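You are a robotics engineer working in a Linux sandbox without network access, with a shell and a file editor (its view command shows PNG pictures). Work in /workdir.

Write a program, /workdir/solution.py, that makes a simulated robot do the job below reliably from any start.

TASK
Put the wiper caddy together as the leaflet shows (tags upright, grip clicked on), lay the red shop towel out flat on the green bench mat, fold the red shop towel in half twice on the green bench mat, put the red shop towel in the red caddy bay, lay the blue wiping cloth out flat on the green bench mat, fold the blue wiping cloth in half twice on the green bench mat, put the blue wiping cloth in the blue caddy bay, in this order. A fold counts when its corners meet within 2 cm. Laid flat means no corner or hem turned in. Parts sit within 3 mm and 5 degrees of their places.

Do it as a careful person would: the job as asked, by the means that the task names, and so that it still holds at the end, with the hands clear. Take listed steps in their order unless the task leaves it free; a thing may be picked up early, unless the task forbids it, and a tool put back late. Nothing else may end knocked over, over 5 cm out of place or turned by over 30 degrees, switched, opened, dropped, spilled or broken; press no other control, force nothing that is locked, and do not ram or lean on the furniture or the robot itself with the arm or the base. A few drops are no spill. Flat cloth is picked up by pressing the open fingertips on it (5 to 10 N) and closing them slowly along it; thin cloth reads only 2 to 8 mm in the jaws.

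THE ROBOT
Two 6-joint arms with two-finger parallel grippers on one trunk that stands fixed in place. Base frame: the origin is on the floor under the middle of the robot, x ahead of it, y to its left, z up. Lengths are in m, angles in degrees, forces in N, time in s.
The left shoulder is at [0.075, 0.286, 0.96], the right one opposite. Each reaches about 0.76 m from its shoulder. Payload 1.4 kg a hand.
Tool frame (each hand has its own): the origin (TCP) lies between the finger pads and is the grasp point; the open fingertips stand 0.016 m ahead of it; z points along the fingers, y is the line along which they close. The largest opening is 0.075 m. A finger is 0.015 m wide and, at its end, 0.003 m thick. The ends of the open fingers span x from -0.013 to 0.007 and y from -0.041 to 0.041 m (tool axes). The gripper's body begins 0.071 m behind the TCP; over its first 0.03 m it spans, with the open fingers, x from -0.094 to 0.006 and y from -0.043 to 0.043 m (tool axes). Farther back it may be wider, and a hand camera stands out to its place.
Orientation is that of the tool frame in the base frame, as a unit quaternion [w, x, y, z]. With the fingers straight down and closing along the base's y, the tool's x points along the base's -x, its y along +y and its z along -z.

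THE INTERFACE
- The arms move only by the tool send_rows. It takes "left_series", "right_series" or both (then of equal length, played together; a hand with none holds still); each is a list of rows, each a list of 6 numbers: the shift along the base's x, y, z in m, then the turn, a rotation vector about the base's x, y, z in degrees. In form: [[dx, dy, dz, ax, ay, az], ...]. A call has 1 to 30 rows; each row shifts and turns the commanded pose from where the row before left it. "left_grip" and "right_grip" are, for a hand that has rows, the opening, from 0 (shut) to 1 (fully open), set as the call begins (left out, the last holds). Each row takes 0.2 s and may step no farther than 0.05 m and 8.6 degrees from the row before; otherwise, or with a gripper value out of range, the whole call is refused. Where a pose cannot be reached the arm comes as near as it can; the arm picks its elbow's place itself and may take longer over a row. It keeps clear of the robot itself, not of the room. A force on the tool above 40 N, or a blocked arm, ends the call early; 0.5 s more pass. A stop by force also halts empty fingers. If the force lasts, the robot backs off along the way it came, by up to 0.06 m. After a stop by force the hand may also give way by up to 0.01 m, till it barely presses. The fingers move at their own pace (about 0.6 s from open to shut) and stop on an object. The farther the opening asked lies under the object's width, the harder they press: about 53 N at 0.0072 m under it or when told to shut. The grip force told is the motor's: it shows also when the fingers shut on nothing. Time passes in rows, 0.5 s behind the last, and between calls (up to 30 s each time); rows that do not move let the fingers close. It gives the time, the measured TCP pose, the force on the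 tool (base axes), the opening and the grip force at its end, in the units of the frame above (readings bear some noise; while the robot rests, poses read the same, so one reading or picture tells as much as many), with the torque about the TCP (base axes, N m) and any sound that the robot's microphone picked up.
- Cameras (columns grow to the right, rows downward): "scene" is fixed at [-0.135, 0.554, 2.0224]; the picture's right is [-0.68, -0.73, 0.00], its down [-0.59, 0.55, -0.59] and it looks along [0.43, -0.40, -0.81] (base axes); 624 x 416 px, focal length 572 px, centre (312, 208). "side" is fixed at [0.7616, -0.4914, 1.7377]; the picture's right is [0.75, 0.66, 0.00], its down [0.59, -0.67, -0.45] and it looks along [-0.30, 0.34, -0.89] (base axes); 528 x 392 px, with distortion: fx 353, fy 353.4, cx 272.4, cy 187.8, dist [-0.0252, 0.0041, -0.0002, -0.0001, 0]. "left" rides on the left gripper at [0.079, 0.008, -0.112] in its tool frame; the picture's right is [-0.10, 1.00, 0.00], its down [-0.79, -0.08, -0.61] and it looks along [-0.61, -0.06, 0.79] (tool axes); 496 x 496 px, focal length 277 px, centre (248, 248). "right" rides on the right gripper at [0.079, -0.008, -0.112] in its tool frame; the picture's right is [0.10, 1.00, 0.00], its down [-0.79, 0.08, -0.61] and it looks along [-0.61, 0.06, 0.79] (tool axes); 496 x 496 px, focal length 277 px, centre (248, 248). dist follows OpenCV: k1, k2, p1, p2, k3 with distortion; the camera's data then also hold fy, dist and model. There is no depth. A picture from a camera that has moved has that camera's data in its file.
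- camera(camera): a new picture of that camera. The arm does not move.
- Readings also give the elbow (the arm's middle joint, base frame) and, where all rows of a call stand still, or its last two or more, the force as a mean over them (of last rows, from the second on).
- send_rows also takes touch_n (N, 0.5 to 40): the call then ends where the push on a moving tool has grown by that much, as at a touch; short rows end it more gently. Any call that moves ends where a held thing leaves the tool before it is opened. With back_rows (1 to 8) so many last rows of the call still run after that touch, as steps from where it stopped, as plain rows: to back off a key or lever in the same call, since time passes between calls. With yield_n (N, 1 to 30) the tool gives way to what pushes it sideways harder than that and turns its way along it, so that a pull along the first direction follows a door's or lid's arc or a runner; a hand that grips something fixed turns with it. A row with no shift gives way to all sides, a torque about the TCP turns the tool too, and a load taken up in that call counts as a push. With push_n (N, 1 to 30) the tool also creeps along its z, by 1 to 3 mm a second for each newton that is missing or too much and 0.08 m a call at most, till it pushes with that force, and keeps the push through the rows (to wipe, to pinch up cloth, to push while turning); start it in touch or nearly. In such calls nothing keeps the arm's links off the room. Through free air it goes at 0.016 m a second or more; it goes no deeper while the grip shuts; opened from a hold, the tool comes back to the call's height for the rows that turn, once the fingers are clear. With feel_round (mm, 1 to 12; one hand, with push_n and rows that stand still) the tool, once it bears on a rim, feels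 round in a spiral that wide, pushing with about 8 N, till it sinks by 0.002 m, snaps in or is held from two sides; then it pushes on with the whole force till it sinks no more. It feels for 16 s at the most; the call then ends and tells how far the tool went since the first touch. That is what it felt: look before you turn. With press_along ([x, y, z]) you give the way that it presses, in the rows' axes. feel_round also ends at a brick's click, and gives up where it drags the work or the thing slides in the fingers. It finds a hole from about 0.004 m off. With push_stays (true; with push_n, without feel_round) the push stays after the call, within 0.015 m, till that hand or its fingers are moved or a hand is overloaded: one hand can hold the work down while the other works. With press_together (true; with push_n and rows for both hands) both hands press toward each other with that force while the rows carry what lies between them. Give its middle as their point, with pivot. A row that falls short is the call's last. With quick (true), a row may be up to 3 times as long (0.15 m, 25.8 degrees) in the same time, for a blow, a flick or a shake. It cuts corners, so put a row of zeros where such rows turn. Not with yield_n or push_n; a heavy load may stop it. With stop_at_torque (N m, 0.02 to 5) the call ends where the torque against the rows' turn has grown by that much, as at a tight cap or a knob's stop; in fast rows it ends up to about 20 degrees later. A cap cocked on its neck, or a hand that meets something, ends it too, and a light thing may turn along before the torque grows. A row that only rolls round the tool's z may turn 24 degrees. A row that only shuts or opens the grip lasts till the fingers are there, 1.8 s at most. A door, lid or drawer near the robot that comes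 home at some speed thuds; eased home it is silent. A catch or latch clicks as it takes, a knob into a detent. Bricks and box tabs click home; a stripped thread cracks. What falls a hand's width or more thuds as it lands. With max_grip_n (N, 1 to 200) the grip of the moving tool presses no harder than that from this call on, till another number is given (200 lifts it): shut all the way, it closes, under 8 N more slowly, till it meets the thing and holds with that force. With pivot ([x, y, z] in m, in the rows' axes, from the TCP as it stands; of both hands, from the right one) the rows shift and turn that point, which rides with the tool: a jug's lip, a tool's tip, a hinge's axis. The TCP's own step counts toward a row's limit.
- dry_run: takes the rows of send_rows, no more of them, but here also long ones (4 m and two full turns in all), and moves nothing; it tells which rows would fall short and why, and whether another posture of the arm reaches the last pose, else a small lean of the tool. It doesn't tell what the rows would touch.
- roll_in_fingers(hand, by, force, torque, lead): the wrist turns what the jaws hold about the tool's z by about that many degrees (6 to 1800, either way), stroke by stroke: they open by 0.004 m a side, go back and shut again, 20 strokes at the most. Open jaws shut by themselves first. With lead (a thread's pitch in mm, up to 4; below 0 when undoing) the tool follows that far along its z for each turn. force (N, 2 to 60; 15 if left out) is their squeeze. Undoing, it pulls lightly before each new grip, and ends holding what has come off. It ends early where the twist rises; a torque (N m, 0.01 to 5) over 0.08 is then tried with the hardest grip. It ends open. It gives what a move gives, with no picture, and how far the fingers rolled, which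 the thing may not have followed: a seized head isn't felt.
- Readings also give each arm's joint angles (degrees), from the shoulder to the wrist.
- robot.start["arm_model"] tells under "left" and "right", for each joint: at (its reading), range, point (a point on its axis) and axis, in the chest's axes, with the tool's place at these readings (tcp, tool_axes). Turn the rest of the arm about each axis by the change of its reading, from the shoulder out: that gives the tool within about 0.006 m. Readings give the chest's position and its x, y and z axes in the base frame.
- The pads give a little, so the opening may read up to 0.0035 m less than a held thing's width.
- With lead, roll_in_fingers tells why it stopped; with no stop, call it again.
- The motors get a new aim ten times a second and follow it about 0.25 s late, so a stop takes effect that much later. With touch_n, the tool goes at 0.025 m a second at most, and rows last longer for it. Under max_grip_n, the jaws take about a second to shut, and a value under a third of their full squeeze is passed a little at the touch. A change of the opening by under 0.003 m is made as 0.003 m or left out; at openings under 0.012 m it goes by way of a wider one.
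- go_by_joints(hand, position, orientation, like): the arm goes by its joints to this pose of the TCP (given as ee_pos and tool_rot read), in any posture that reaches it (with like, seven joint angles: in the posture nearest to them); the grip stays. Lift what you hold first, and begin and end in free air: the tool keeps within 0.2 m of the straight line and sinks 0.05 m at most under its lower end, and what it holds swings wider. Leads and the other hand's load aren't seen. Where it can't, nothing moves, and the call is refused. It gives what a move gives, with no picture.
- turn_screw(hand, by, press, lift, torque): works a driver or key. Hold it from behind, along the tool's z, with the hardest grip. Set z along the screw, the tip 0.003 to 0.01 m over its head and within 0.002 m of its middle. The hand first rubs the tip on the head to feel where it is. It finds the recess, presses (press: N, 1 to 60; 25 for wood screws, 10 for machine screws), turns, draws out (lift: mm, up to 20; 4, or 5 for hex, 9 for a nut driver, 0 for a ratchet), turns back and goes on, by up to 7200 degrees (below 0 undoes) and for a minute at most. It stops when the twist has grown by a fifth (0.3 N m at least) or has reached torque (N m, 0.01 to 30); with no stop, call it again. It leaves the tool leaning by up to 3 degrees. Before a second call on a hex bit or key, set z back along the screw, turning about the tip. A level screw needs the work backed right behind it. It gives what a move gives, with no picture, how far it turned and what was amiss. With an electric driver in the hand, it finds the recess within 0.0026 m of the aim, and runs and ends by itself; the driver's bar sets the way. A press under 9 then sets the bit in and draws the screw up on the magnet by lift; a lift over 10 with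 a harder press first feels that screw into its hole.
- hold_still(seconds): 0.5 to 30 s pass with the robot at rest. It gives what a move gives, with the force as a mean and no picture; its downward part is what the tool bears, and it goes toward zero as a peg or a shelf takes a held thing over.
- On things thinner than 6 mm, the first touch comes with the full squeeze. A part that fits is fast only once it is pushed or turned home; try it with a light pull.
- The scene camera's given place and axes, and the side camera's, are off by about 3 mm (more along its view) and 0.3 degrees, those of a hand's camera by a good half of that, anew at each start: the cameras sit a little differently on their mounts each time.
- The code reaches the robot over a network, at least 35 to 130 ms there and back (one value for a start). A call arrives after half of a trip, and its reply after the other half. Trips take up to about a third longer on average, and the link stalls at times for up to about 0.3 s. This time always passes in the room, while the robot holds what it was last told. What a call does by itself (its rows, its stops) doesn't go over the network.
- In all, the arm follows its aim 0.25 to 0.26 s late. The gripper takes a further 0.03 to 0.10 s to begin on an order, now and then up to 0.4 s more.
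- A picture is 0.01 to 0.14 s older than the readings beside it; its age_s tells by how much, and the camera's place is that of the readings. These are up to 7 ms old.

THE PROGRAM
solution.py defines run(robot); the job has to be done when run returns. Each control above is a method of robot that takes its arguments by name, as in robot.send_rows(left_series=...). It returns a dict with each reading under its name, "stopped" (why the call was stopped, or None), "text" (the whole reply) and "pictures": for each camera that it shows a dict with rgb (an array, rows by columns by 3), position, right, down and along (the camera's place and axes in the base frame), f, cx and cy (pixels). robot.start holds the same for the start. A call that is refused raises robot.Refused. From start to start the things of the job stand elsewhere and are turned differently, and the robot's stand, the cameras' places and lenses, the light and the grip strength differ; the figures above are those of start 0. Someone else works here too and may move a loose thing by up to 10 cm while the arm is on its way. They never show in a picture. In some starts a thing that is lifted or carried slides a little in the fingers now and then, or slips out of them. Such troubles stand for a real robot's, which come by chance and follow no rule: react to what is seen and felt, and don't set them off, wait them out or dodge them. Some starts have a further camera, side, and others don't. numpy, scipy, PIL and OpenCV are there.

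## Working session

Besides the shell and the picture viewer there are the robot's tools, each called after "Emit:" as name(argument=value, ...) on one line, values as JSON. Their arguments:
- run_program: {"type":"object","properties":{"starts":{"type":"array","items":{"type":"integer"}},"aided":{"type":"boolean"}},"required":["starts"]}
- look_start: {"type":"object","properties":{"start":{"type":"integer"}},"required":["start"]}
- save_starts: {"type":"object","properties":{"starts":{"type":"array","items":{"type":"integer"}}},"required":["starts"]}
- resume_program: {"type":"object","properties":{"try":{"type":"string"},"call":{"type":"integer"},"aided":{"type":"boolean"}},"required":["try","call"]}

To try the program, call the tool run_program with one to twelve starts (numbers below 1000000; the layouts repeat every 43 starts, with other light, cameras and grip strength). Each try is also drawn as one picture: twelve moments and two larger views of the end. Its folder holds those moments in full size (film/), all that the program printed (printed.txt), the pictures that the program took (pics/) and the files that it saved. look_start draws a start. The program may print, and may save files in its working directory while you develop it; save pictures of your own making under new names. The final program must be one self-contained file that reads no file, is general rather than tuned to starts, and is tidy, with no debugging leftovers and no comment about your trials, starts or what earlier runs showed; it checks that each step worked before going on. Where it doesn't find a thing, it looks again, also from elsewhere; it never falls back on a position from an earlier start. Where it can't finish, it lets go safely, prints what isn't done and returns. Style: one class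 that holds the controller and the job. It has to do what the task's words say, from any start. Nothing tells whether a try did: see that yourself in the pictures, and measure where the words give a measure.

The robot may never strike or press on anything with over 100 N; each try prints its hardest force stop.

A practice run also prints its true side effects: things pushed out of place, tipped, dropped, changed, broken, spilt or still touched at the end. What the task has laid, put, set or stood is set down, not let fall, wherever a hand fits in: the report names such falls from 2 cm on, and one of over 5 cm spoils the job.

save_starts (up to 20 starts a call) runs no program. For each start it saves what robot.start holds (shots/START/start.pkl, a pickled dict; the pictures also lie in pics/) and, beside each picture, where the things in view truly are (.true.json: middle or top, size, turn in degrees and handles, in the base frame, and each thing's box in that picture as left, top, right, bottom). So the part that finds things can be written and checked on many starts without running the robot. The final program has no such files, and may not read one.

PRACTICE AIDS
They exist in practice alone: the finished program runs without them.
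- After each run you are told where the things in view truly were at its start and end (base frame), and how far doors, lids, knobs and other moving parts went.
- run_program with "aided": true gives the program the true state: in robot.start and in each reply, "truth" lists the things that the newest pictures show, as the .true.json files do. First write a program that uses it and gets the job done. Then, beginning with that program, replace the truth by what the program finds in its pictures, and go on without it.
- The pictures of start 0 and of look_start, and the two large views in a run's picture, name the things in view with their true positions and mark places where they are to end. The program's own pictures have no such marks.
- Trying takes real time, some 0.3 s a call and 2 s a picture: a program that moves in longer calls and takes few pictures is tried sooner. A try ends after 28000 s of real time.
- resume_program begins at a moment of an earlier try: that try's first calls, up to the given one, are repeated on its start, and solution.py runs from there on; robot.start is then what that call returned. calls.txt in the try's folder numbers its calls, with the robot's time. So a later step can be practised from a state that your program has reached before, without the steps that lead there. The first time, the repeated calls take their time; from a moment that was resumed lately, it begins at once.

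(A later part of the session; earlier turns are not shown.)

View /workdir/v/a.png

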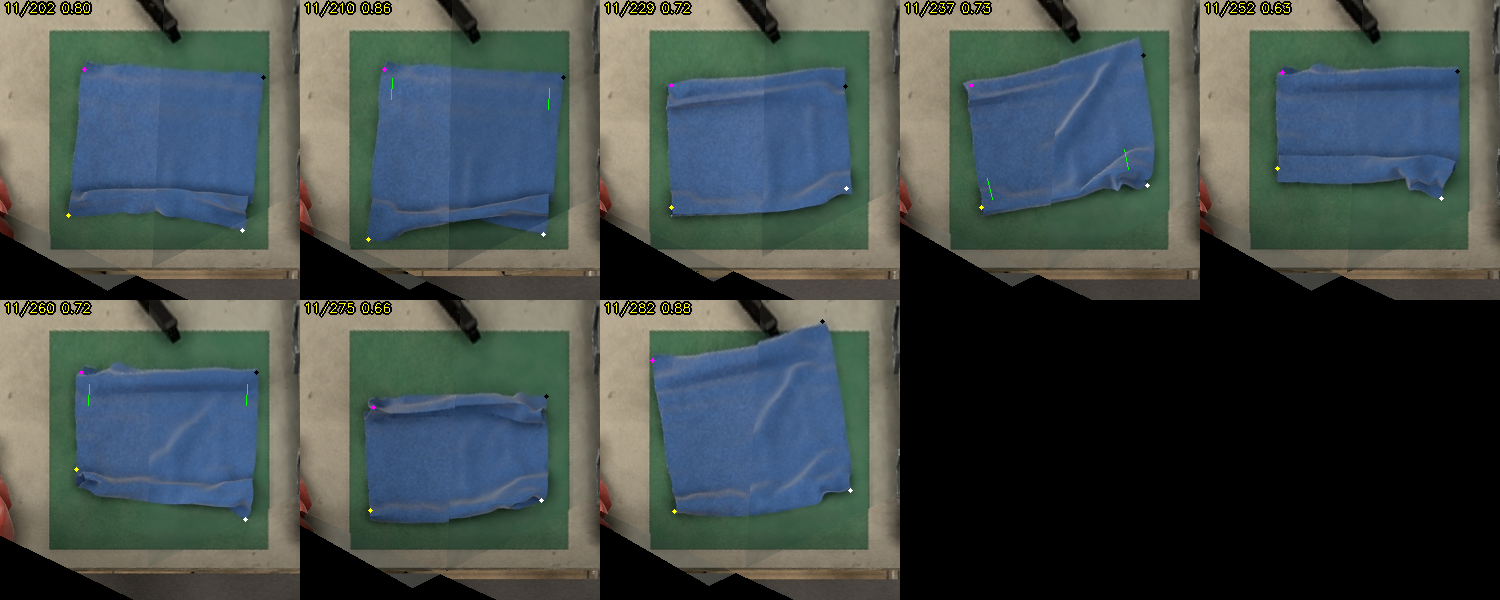

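```bash
cd /workdir && wc -l src/* exp/* dev/*.py && cat src/10_head.py
```

```text
   458 src/10_head.py
   104 src/15_parts.py
   390 src/20_core.py
   241 src/30_assembly.py
    84 src/40_cloth.py
     8 exp/common.py
    19 exp/e1.py
    17 exp/e10.py
     7 exp/e11.py
    32 exp/e12.py
    66 exp/e13.py
    39 exp/e2.py
    10 exp/e3.py
    63 exp/e4.py
    16 exp/e5.py
    16 exp/e6.py
    62 exp/e7.py
    10 exp/e8.py
   103 exp/e9.py
     7 exp/r.py
    32 dev/base0.py
     7 dev/crop.py
    46 dev/devtail.py
    36 dev/dv.py
    34 dev/kin.py
  1277 dev/lib.py
    31 dev/logbot.py
    51 dev/mock.py
    18 dev/parts.py
    21 dev/rect.py
    21 dev/t1.py
    12 dev/t10.py
     6 dev/t11.py
     8 dev/t12.py
    25 dev/t13.py
     9 dev/t14.py
    17 dev/t15.py
    10 dev/t16.py
    13 dev/t17.py
    14 dev/t18.py
    16 dev/t19.py
    15 dev/t2.py
    15 dev/t20.py
    35 dev/t3.py
    26 dev/t4.py
    12 dev/t5.py
    35 dev/t6.py
    62 dev/t7.py
    69 dev/t8.py
    79 dev/t9.py
     9 dev/tips.py
    29 dev/tops.py
    41 dev/vis0.py
  3883 total
"""Assemble the wiper caddy, then spread, fold and stow the two cloths.

Places are in metres in the bench frame: its origin is on the bench top under
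the middle of the green mat, x runs away from the robot, y to its left, z up.
A pose is a pair (position, rotation matrix).
"""
import itertools
import re

import cv2
import numpy as np
from scipy.ndimage import gaussian_filter1d, maximum_filter1d
from scipy.optimize import least_squares, minimize
from scipy.spatial.transform import Rotation

HANDS = ('left', 'right')
SIDE = {'left': 1, 'right': -1}
OTHER = {'left': 'right', 'right': 'left'}
X, Y, Z = np.eye(3)

# The robot.
FINGERS_DOWN = np.diag([-1.0, 1.0, -1.0])
ARM_FOOT = np.array([0.06, 0.3, 0.96])
SHOULDER_OFFSET, UPPER_ARM, WRIST_LINK = 0.02, 0.264, 0.074
FOREARM = np.array([0.245, 0.0, 0.06])
WRIST_TO_TCP = np.array([0.044, 0.0, 0.1663])
TOOL_IN_WRIST = np.array([[0.0, 0.0, 1.0], [0.0, 1.0, 0.0], [-1.0, 0.0, 0.0]])
JOINT_RANGE = np.radians([[-148, 173], [-88, 118], [30, 175], [-88, 88], [2, 178], [-118, 118]])
JOINT_STIFFNESS = np.array([80.0, 80.0, 80.0, 10.0, 10.0, 10.0])
TRUNK_FRONT, TRUNK_TOP, NEAREST_REACH = 0.16, 0.9, 0.17
FULL_OPENING = 0.075
FINGERTIP = 0.016
# Balls (x, y, z in the tool frame, radius) that cover the fingers, the gripper and its camera.
HAND_BALLS = np.array([[-0.003, 0, 0.0, 0.018], [-0.02, 0, -0.03, 0.03], [-0.02, 0.025, -0.065, 0.03],
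                       [-0.02, -0.025, -0.065, 0.03], [-0.072, 0.025, -0.065, 0.03], [-0.072, -0.025, -0.065, 0.03],
                       [-0.048, 0, -0.11, 0.036], [-0.048, 0, -0.16, 0.036], [0.03, 0, -0.118, 0.014],
                       [0.077, 0, -0.118, 0.018]])
FINGER_OUTLINE = np.array([[0.004, 0, 0.018], [0.004, 0.003, 0.018], [0.003, 0.029, -0.056], [0.003, 0.029, -0.07],
                           [0.003, 0, -0.07], [-0.05, 0, -0.028], [-0.095, 0, -0.045]])
BODY_OUTLINE = np.array([[0.003, 0, -0.052], [0.003, 0.05, -0.052], [0.0, 0.05, -0.11], [0.0, 0, -0.11]])
# Spread of the terms that make up an arm's pose error, as error_terms() orders them.
ERROR_SPREAD = np.r_[[0.03] * 6, [0.01] * 3, [0.012] * 2, [0.0025] * 3, 0.0023, [0.0005] * 5,
                     [0.012] * 3, [0.003] * 12, [0.0005] * 3]
POSE_NOISE = np.r_[[0.0007] * 3, [0.0015] * 3]

# The bench, the mat, the caddy and the leaflet.
BENCH_HEIGHT = 0.74
MAT_HALF, MAT_TOP, MAT_COLOUR = 0.165, 0.002, np.array([0.65, 1.0, 0.8])
PATCH_HALF, PATCH_TOP = np.array([0.06, 0.065]), 0.005
BAY_X = {'red': -0.0972, 'blue': 0.0972}
CADDY_HALF, CADDY_TOP = np.array([0.193, 0.1]), 0.05
CADDY_WALLS = [((0, 0.0985, 0), (0.386, 0.003, 0.05)), ((0, -0.0985, 0), (0.386, 0.003, 0.05)),
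               ((0.1915, 0, 0), (0.003, 0.2, 0.05)), ((-0.1915, 0, 0), (0.003, 0.2, 0.05))]
LEAFLET_SIZE, LEAFLET_LEAN = (0.02, 0.42, 0.306), 30

# The caddy's parts: their sizes, how high their feet are in their stands, and how much of them a stand hides.
PART_SIZE = {'divider': (0.192, 0.005, 0.084), 'grip': (0.09, 0.024, 0.026),
             'red tag': (0.06, 0.004, 0.07), 'blue tag': (0.06, 0.004, 0.07)}
PART_FOOT = {'divider': 0.006, 'grip': 0.001, 'red tag': 0.006, 'blue tag': 0.006}
STAND_DEPTH = 0.02
# Where their feet belong in the caddy's frame (place and yaw), and how high above that they begin to go in.
PART_SEAT = {'divider': ((0, 0, 0.004), 90), 'grip': ((0, 0, 0.074), 90),
             'red tag': ((-0.0997, 0.1028, 0.004), 0), 'blue tag': ((0.0997, 0.1028, 0.004), 0)}
PART_MOUTH = {'divider': 0.046, 'grip': 0.014, 'red tag': 0.032, 'blue tag': 0.032}
PART_MATCH = 0.36
CARRY_HEIGHT = 0.19

# The cloths, and the part of the bench that is mapped to find them.
CLOTH_SIDE, CLOTH_TOP = 0.27, 0.004
MAP_LOW, MAP_HIGH, MAP_STEP = np.array([-0.3, -0.22]), np.array([0.38, 0.6]), 0.0015


# ---------------------------------------------------------------- geometry

def unit(vector):
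    vector = np.asarray(vector, float)
    return vector / (np.linalg.norm(vector, axis=-1, keepdims=True) + 1e-12)


def length(vector):
    return np.linalg.norm(vector, axis=-1)


def cross(a, b):
    return a[..., 0] * b[..., 1] - a[..., 1] * b[..., 0]


def turn(axis, degrees):
    return from_rotvec(np.radians(degrees) * unit(axis))


def from_rotvec(vector):
    return cv2.Rodrigues(np.asarray(vector, float))[0]


def to_rotvec(rotation):
    return Rotation.from_matrix(rotation).as_rotvec()


def heading(vector):
    return np.degrees(np.arctan2(vector[1], vector[0]))


def toward(degrees):
    return np.array([np.cos(np.radians(degrees)), np.sin(np.radians(degrees)), 0.0])


def wrap(degrees, period=360):
    return (degrees + period / 2) % period - period / 2


def at_height(point, z):
    return np.array([point[0], point[1], z])


def shifted(pose, shift):
    return pose[0] + shift, pose[1]


def compose(outer, inner):
    return outer[0] + outer[1] @ inner[0], outer[1] @ inner[1]


def inverse(pose):
    return -pose[1].T @ pose[0], pose[1].T


def carried(pose, points):
    """Points given in the frame of the pose, in the outer frame."""
    return np.asarray(points, float) @ pose[1].T + pose[0]


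def nudged(pose, twist, about=None):
    """The pose shifted by twist[:3] and turned by twist[3:] about a point (its origin if left out)."""
    about = pose[0] if about is None else about
    rotation = from_rotvec(twist[3:6])
    return about + twist[:3] + rotation @ (pose[0] - about), rotation @ pose[1]


def twist_between(start, end):
    return np.r_[end[0] - start[0], to_rotvec(end[1] @ start[1].T)]


def hand_rotation(yaw, lean=0.0, lean_heading=None):
    """Fingers down and turned by yaw, then with their tips swung out toward lean_heading."""
    lean_heading = yaw if lean_heading is None else lean_heading
    return turn(toward(lean_heading - 90), lean) @ turn(Z, yaw) @ FINGERS_DOWN


def swing_and_yaw(rotation):
    """Split a hand's rotation into the swing from straight down (a rotation vector) and the yaw."""
    swing = unit(np.cross(-Z, rotation[:, 2])) * np.arccos(np.clip(-rotation[2, 2], -1, 1))
    return swing, heading(-(from_rotvec(-swing) @ rotation)[:, 0])


def jacobian(function, x):
    value = function(x)
    return value, np.stack([(function(x + 1e-6 * e) - value) / 1e-6 for e in np.eye(len(x))], 1)


# ---------------------------------------------------------------- the arms, in the robot's base frame

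def arm_joints(hand, pose):
    """The joint angles for a tool pose, and the least room to a limit (below 0: out of reach)."""
    side = SIDE[hand]
    wrist = pose[0] - pose[1] @ WRIST_TO_TCP - ARM_FOOT * [1, side, 1]
    azimuth = np.arctan2(wrist[1], wrist[0])
    c, s = np.cos(azimuth), np.sin(azimuth)
    m = np.array([[c, s, 0], [-s, c, 0], [0, 0, 1]]) @ pose[1] @ TOOL_IN_WRIST.T
    pitch, sway, roll = np.arctan2(-m[2, 0], m[0, 0]), np.arcsin(np.clip(m[1, 0], -1, 1)), np.arctan2(-m[1, 2], m[1, 1])
    out = np.hypot(wrist[0], wrist[1]) - SHOULDER_OFFSET - WRIST_LINK * np.cos(pitch)
    up = wrist[2] + WRIST_LINK * np.sin(pitch)
    forearm = length(FOREARM)
    stretch = (out ** 2 + up ** 2 - UPPER_ARM ** 2 - forearm ** 2) / (2 * UPPER_ARM * forearm)
    bend = np.arccos(np.clip(stretch, -1, 1))
    shoulder = np.arctan2(out, up) - np.arctan2(forearm * np.sin(bend), UPPER_ARM + forearm * np.cos(bend))
    elbow = bend + np.arctan2(FOREARM[2], FOREARM[0])
    q = np.array([-side * azimuth, shoulder, elbow, pitch - shoulder - elbow + np.pi / 2,
                  np.pi / 2 + side * sway, -side * roll])
    return q, min((q - JOINT_RANGE[:, 0]).min(), (JOINT_RANGE[:, 1] - q).min(), 1.5 * (1 - stretch))


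def arm_axes(hand, q):
    """The direction of each joint's axis, a point on it, and the tool's pose."""
    side = SIDE[hand]
    base = from_rotvec(-side * q[0] * Z)
    upper = base @ from_rotvec(q[1] * Y)
    fore = upper @ from_rotvec((q[2] - np.pi / 2) * Y)
    link = fore @ from_rotvec(q[3] * Y)
    wrist = link @ from_rotvec(side * (q[4] - np.pi / 2) * Z)
    points = np.cumsum([ARM_FOOT * [1, side, 1], SHOULDER_OFFSET * base[:, 0], UPPER_ARM * upper[:, 2],
                        fore @ FOREARM, WRIST_LINK * link[:, 0], 0.035 * wrist[:, 0]], axis=0)
    axes = np.array([-side * Z, base[:, 1], base[:, 1], base[:, 1], side * link[:, 2], -side * wrist[:, 0]])
    tool = wrist @ from_rotvec(-side * q[5] * X) @ TOOL_IN_WRIST
    return axes, points, (points[4] + tool @ WRIST_TO_TCP, tool)


def arm_balls(hand, pose):
    """The centres and radii of balls that cover the hand and then the arm."""
    axes, points, _ = arm_axes(hand, arm_joints(hand, pose)[0])
    raised = points[2] + 0.05 * unit(np.cross(points[3] - points[2], axes[2]))
    centres = np.vstack([carried(pose, HAND_BALLS[:, :3]), points[4] + 0.066 * SIDE[hand] * axes[4],
                         np.linspace(points[3], raised, 6), np.linspace(points[2], points[1], 5)])
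    return centres, np.r_[HAND_BALLS[:, 3], 0.046, 0.052, [0.056] * 5, 0.066, [0.056] * 4]


def ball_gap(a, b):
    return (length(a[0][:, None] - b[0][None]) - a[1][:, None] - b[1][None]).min()


def jaw_points(pose, opening):
    """Points all over both fingers and the gripper's body."""
    body = np.array(list(itertools.product((-0.094, 0.006), (0, 0.043), (-0.071, -0.101))))
    ends = np.vstack([list(itertools.combinations(corners, 2)) for corners in (FINGER_OUTLINE + opening / 2 * Y, body)])
    half = np.linspace(ends[:, 0], ends[:, 1], 9).reshape(-1, 3)
    return carried(pose, np.r_[half, half * [1, -1, 1]])


def box_corners(foot, size):
    return carried(foot, np.array(list(itertools.product((-0.5, 0.5), (-0.5, 0.5), (0, 1)))) * size)


def box_gap(points, foot, size):
    """How far points lie outside a box, given by the pose under its middle and its size."""
    off = abs(carried(inverse(foot), points) - size[2] / 2 * Z) - np.array(size) / 2
    return length(np.maximum(off, 0)) + np.minimum(off.max(-1), 0)


def error_terms(hand, pose, play):
    """How the true tool moves off its reading (6 x n) with each source of error: joint zeros,
    the arm's mounting, the hand's mounting, backlash, sag under weight and eccentric encoders."""
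    q = arm_joints(hand, pose)[0]
    axes, points, _ = arm_axes(hand, q)
    joints = np.c_[np.cross(axes, pose[0] - points), axes]
    masses = np.array([1.3, 1.0, 0.45, 0.4, 0.7])
    centres = np.r_[(points[1:4] + points[2:5]) / 2, [points[5], points[5] + 0.05 * pose[1][:, 2]]]
    loads = [2 * masses[i - 1:] @ np.cross(centres[i - 1:] - points[i], -Z) @ axes[i] for i in (1, 2, 3)]
    nothing = np.zeros((3, 3))
    return np.vstack([joints, np.eye(3, 6), np.c_[np.cross([X, Y], pose[0] - points[0]), [X, Y]],
                      np.c_[nothing, pose[1].T], joints * play[:, None], joints[1:4] * np.c_[loads],
                      joints * np.sin(q)[:, None], joints * np.cos(q)[:, None], np.c_[pose[1].T, nothing]]).T


# ---------------------------------------------------------------- pictures

def project(view, points, camera=None):
    """The pixels at which a picture shows the points."""
    position, rotation = camera or view['camera']
    local = (np.asarray(points, float) - position) @ rotation
    flat = local[..., :2] / np.maximum(local[..., 2:], 1e-3)
    square = np.minimum((flat ** 2).sum(-1, keepdims=True), 2)
    return flat * (1 + square * (view['lens'][0] + square * view['lens'][1])) * view['focus'] + view['centre']


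def rays(view, pixels, camera=None):
    bent = (np.asarray(pixels, float) - view['centre']) / view['focus']
    flat = bent
    for _ in range(3 if view['lens'].any() else 0):
        square = (flat ** 2).sum(-1, keepdims=True)
        flat = bent / (1 + square * (view['lens'][0] + square * view['lens'][1]))
    return unit(np.concatenate([flat, np.ones(flat.shape[:-1] + (1,))], -1) @ (camera or view['camera'])[1].T)


def on_plane(view, pixels, z, camera=None):
    """The points at height z that a picture shows at the pixels."""
    position = (camera or view['camera'])[0]
    direction = rays(view, pixels, camera)
    return position + direction * ((z - position[2]) / np.minimum(direction[..., 2], -1e-3))[..., None]


def sample(image, pixels, outside=0):
    """The image's values between pixels."""
    pixels = np.asarray(pixels, np.float32)
    count = pixels.size // 2
    grid = np.resize(pixels, (count // 1024 + 1, 1024, 2))
    values = cv2.remap(image, grid, None, cv2.INTER_LINEAR, borderMode=cv2.BORDER_CONSTANT, borderValue=[outside] * 3)
    return values.reshape((-1,) + image.shape[2:])[:count].reshape(pixels.shape[:-1] + image.shape[2:])


def disc(radius):
    return cv2.getStructuringElement(cv2.MORPH_ELLIPSE, (2 * radius + 1, 2 * radius + 1))


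def colour_masks(rgb):
    r, g, b = np.moveaxis(cv2.GaussianBlur(rgb.astype(np.float32), (0, 0), 0.8) + 4, 2, 0)
    masks = {'green': (g > 1.18 * r) & (g > 1.07 * b),
             'red': (r > 1.3 * g) & (r > 1.3 * b) & (r - g > 2.2 * (g - b)),
             'blue': (b > 1.42 * r) & (b > 1.17 * g)}
    return {name: mask.astype(np.uint8) for name, mask in masks.items()}


def white_balance(rgb):
    """The gains that give the mat its own colour; None if the picture shows too little of it."""
    mat = rgb[cv2.erode(colour_masks(rgb)['green'] * (rgb[..., 1] > 45), disc(4)) > 0]
    return (MAT_COLOUR / np.median(mat / mat[:, 1:2], 0)).astype(np.float32) if len(mat) > 2000 else None


def outline_points(view, mask, spacing=3):
    """Points on a mask's outline, exact to a part of a pixel, where a light grey lies beyond it."""
    mask = cv2.morphologyEx(mask, cv2.MORPH_OPEN, disc(1))
    lines = [c[::spacing, 0] for c in cv2.findContours(mask, cv2.RETR_LIST, cv2.CHAIN_APPROX_NONE)[0] if len(c) > 30]
    points = np.vstack(lines + [np.zeros((0, 2))])
    points = points[((points > 5) & (points < np.array(mask.shape[::-1]) - 6)).all(1)]
    if not len(points):
        return points
    soft = cv2.GaussianBlur(mask.astype(np.float32), (0, 0), 2)
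    normals = -unit(sample(np.dstack([cv2.Sobel(soft, -1, 1, 0), cv2.Sobel(soft, -1, 0, 1)]), points))
    sideways = normals[:, None, ::-1] * [1, -1]
    for _ in range(3):
        across = points[:, None] + np.linspace(-3.5, 3.5, 15)[:, None] * normals[:, None]
        profile = sum(sample(view['image'], across + k * sideways) for k in (-1, 0, 1)) / 3
        beyond = profile[:, -2:].mean(1)
        contrast = profile[:, :2].mean(1) - beyond
        inside = ((profile - beyond[:, None]) * contrast[:, None]).sum(2) / (length(contrast)[:, None] ** 2 + 1e-6)
        offset = inside[:, 2:-2].sum(1) / 2 - 2.75
        points = points + np.clip(offset, -2, 2)[:, None] * normals
    grey = (beyond.min(1) > 70) & (beyond.max(1) < 1.3 * beyond.min(1))
    return points[grey & (abs(offset) < 0.6) & (length(contrast) > 30)]


def rectangle_misfit(view, pixels, camera, place, half):
    """How far (in pixels) outline points lie off the edge of a level rectangle."""
    points = on_plane(view, pixels, place[0][2], camera)
    off = (abs(carried(inverse(place), points)[:, :2]) - half).max(1)
    return off / length(points - camera[0]) * view['focus'][0]


def robust_fit(misfit, covariance, scales):
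    """Gauss-Newton fit from a prior that shuts out ever more of the strays; gives the
    solution, the information that the picture holds about it, and the misfit left."""
    prior = np.linalg.inv(covariance)
    x = np.zeros(len(prior))
    for scale in scales:
        off, slope = jacobian(misfit, x)
        weighted = slope.T / (1 + (off / scale) ** 2) ** 2 / scale ** 2
        information = weighted @ slope
        x = x - np.linalg.solve(information + prior, weighted @ off + prior @ x)
    return x, information, misfit(x)


def covered(view, bodies):
    """The part of a picture that convex bodies, each given by its corners, cover, with a margin."""
    mask = np.zeros(view['image'].shape[:2], np.uint8)
    for corners in bodies:
        if (unit(corners - view['camera'][0]) @ view['camera'][1][:, 2]).mean() > 0.3:
            cv2.fillConvexPoly(mask, cv2.convexHull(np.clip(project(view, corners), -3000, 3000).astype(np.int32)), 1)
    return cv2.dilate(mask, disc(4))


def hidden_pixels(view, opening, balls):
    """The part of a picture that the camera's own gripper (if it has one) and the arms' balls may hide."""
    bodies = [carried(view['tool'], outline * [1, side, 1]) for side in ((1, -1) if 'tool' in view else ())
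              for outline in (FINGER_OUTLINE + [0, opening / 2, 0], BODY_OUTLINE)]
    for centre, radius in balls:
        sight = centre - view['camera'][0]
        across = unit(np.cross(sight, view['camera'][1][:, 0]))
        bodies.append(np.array([centre + radius * turn(sight, angle) @ across for angle in range(0, 360, 30)]))
    return covered(view, bodies)


def level_grid(low, high, step, z):
    xs, ys = np.arange(low[0], high[0], step), np.arange(low[1], high[1], step)
    return np.stack(np.broadcast_arrays(xs[:, None], ys[None, :], z), -1)


def cloth_shape(colour, views):
    """A cloth as seen from above: its mask on the bench's map, outline, area, middle and corners,
    and the points of the outline beyond which no view has seen; None if there is no cloth."""
    grid = level_grid(MAP_LOW, MAP_HIGH, MAP_STEP, CLOTH_TOP)
    share, known = np.ones(grid.shape[:2], np.float32), np.zeros(grid.shape[:2], bool)
    for view in views:
        pixels = project(view, grid)
        clear = sample(view['clear'].astype(np.float32), pixels) > 0.99
        share = np.where(clear, np.minimum(share, sample(view[colour].astype(np.float32), pixels)), share)
        known |= clear
    mask = cv2.morphologyEx((known & (share > 0.5)).astype(np.uint8), cv2.MORPH_OPEN, disc(1))
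    lines = cv2.findContours(cv2.morphologyEx(mask, cv2.MORPH_CLOSE, disc(2)), cv2.RETR_EXTERNAL, cv2.CHAIN_APPROX_NONE)[0]
    line = max(lines, key=cv2.contourArea, default=None)
    if line is None or cv2.contourArea(line) * MAP_STEP ** 2 < 0.005:
        return None
    mask = cv2.drawContours(np.zeros_like(mask), [line], -1, 1, -1)
    cells = line[:, 0, ::-1]
    outline = even_loop(MAP_LOW + MAP_STEP * cells)
    return {'colour': colour, 'mask': mask, 'outline': outline, 'area': mask.sum() * MAP_STEP ** 2,
            'depth': cv2.distanceTransform(mask, cv2.DIST_L2, 5) * MAP_STEP,
            'middle': grid[mask > 0].mean(0)[:2], 'corners': outline_corners(outline),
            'unseen': (MAP_LOW + MAP_STEP * cells)[cv2.erode(known.astype(np.uint8), disc(2))[tuple(cells.T)] == 0]}


def on_map(image, points):
    return sample(image, ((np.asarray(points)[..., :2] - MAP_LOW) / MAP_STEP)[..., ::-1])


def pinch_spot(cloth, target, yaw, width):
    """The point nearest the target at which both fingertips, that far apart, come down on the cloth."""
    points = level_grid(target - 0.06, target + 0.06, 0.002, 0.0).reshape(-1, 3)
    depth = np.min([on_map(cloth['depth'], points + way * (width / 2 + 0.002) * toward(yaw + 90) + end * toward(yaw))
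                    for way in (1, -1) for end in (-0.007, 0.005)], 0)
    return points[np.argmin(length(points[:, :2] - target) + 10 * np.maximum(0.008 - depth, 0)), :2]


def even_loop(points):
    """A closed line, smoothed, running anticlockwise in steps of one millimetre."""
    points = gaussian_filter1d(points, 1.2, axis=0, mode='wrap')
    if cross(points, np.roll(points, -1, 0)).sum() < 0:
        points = points[::-1]
    points = np.r_[points, points[:1]]
    run = np.r_[0, np.cumsum(length(np.diff(points, axis=0)))]
    return np.stack([np.interp(np.arange(0, run[-1], 0.001), run, axis) for axis in points.T], 1)


def fit_line(points):
    """A point on the best line through the points, and its direction from the first toward the last."""
    middle = points.mean(0)
    direction = np.linalg.svd(points - middle, full_matrices=False)[2][0]
    return middle, direction * np.sign(direction @ (points[-1] - points[0]))


def outline_corners(outline):
    """The jutting corners of an outline, with the direction of both sides and how far each runs straight."""
    back, ahead = outline - np.roll(outline, 14, 0), np.roll(outline, -14, 0) - outline
    bend = np.degrees(np.arctan2(cross(back, ahead), (back * ahead).sum(1)))
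    corners = []
    for index in np.flatnonzero((bend > 28) & (bend == maximum_filter1d(bend, 31, mode='wrap'))):
        sides, runs = [], []
        for way in (-1, 1):
            points = outline[(index + way * np.arange(4, 400)) % len(outline)]
            sides.append(fit_line(points[:28])[1])
            runs.append(next((n for n in range(16, 390, 4)
                              if abs(cross(unit(points[n] - points[0]), points[:n] - points[0])).max() > 0.002 + 2e-5 * n),
                             390) * 0.001)
        corners.append({'index': index, 'point': outline[index], 'sides': sides, 'runs': runs,
                        'inward': unit(sides[0] + sides[1]),
                        'angle': np.degrees(np.arccos(np.clip(sides[0] @ sides[1], -1, 1)))})
    return corners


def corner_merit(corner):
    """How much a corner of the outline looks like a corner of the cloth itself, from 0 to 1."""
    square = np.exp(-((corner['angle'] - 90) / 20) ** 2)
    pointed = np.clip((100 - corner['angle']) / 30, 0, 1)
    return square * np.prod(np.minimum(1, np.array(corner['runs']) / 0.06)) + 0.35 * pointed * (1 - square)


def likely_hems(cloth):
    """Pairs of the outline's corners with their merit, those first that most look like the ends of one hem."""
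    hems = []
    for a, b in itertools.permutations(cloth['corners'], 2):
        span = b['point'] - a['point']
        between = np.roll(cloth['outline'], -a['index'], 0)[:(b['index'] - a['index']) % len(cloth['outline'])]
        bulge = cross(between - a['point'], unit(span)).max()
        share = length(span) / CLOTH_SIDE
        straight = np.exp(-bulge / 0.025) * share ** 2
        if share > 0.4:
            merit = (0.25 + corner_merit(a)) * (0.25 + corner_merit(b)) * (0.15 + straight if share < 1.05 else 0.05)
            hems.append((merit, a, b))
    return sorted(hems, key=lambda hem: -hem[0])
```

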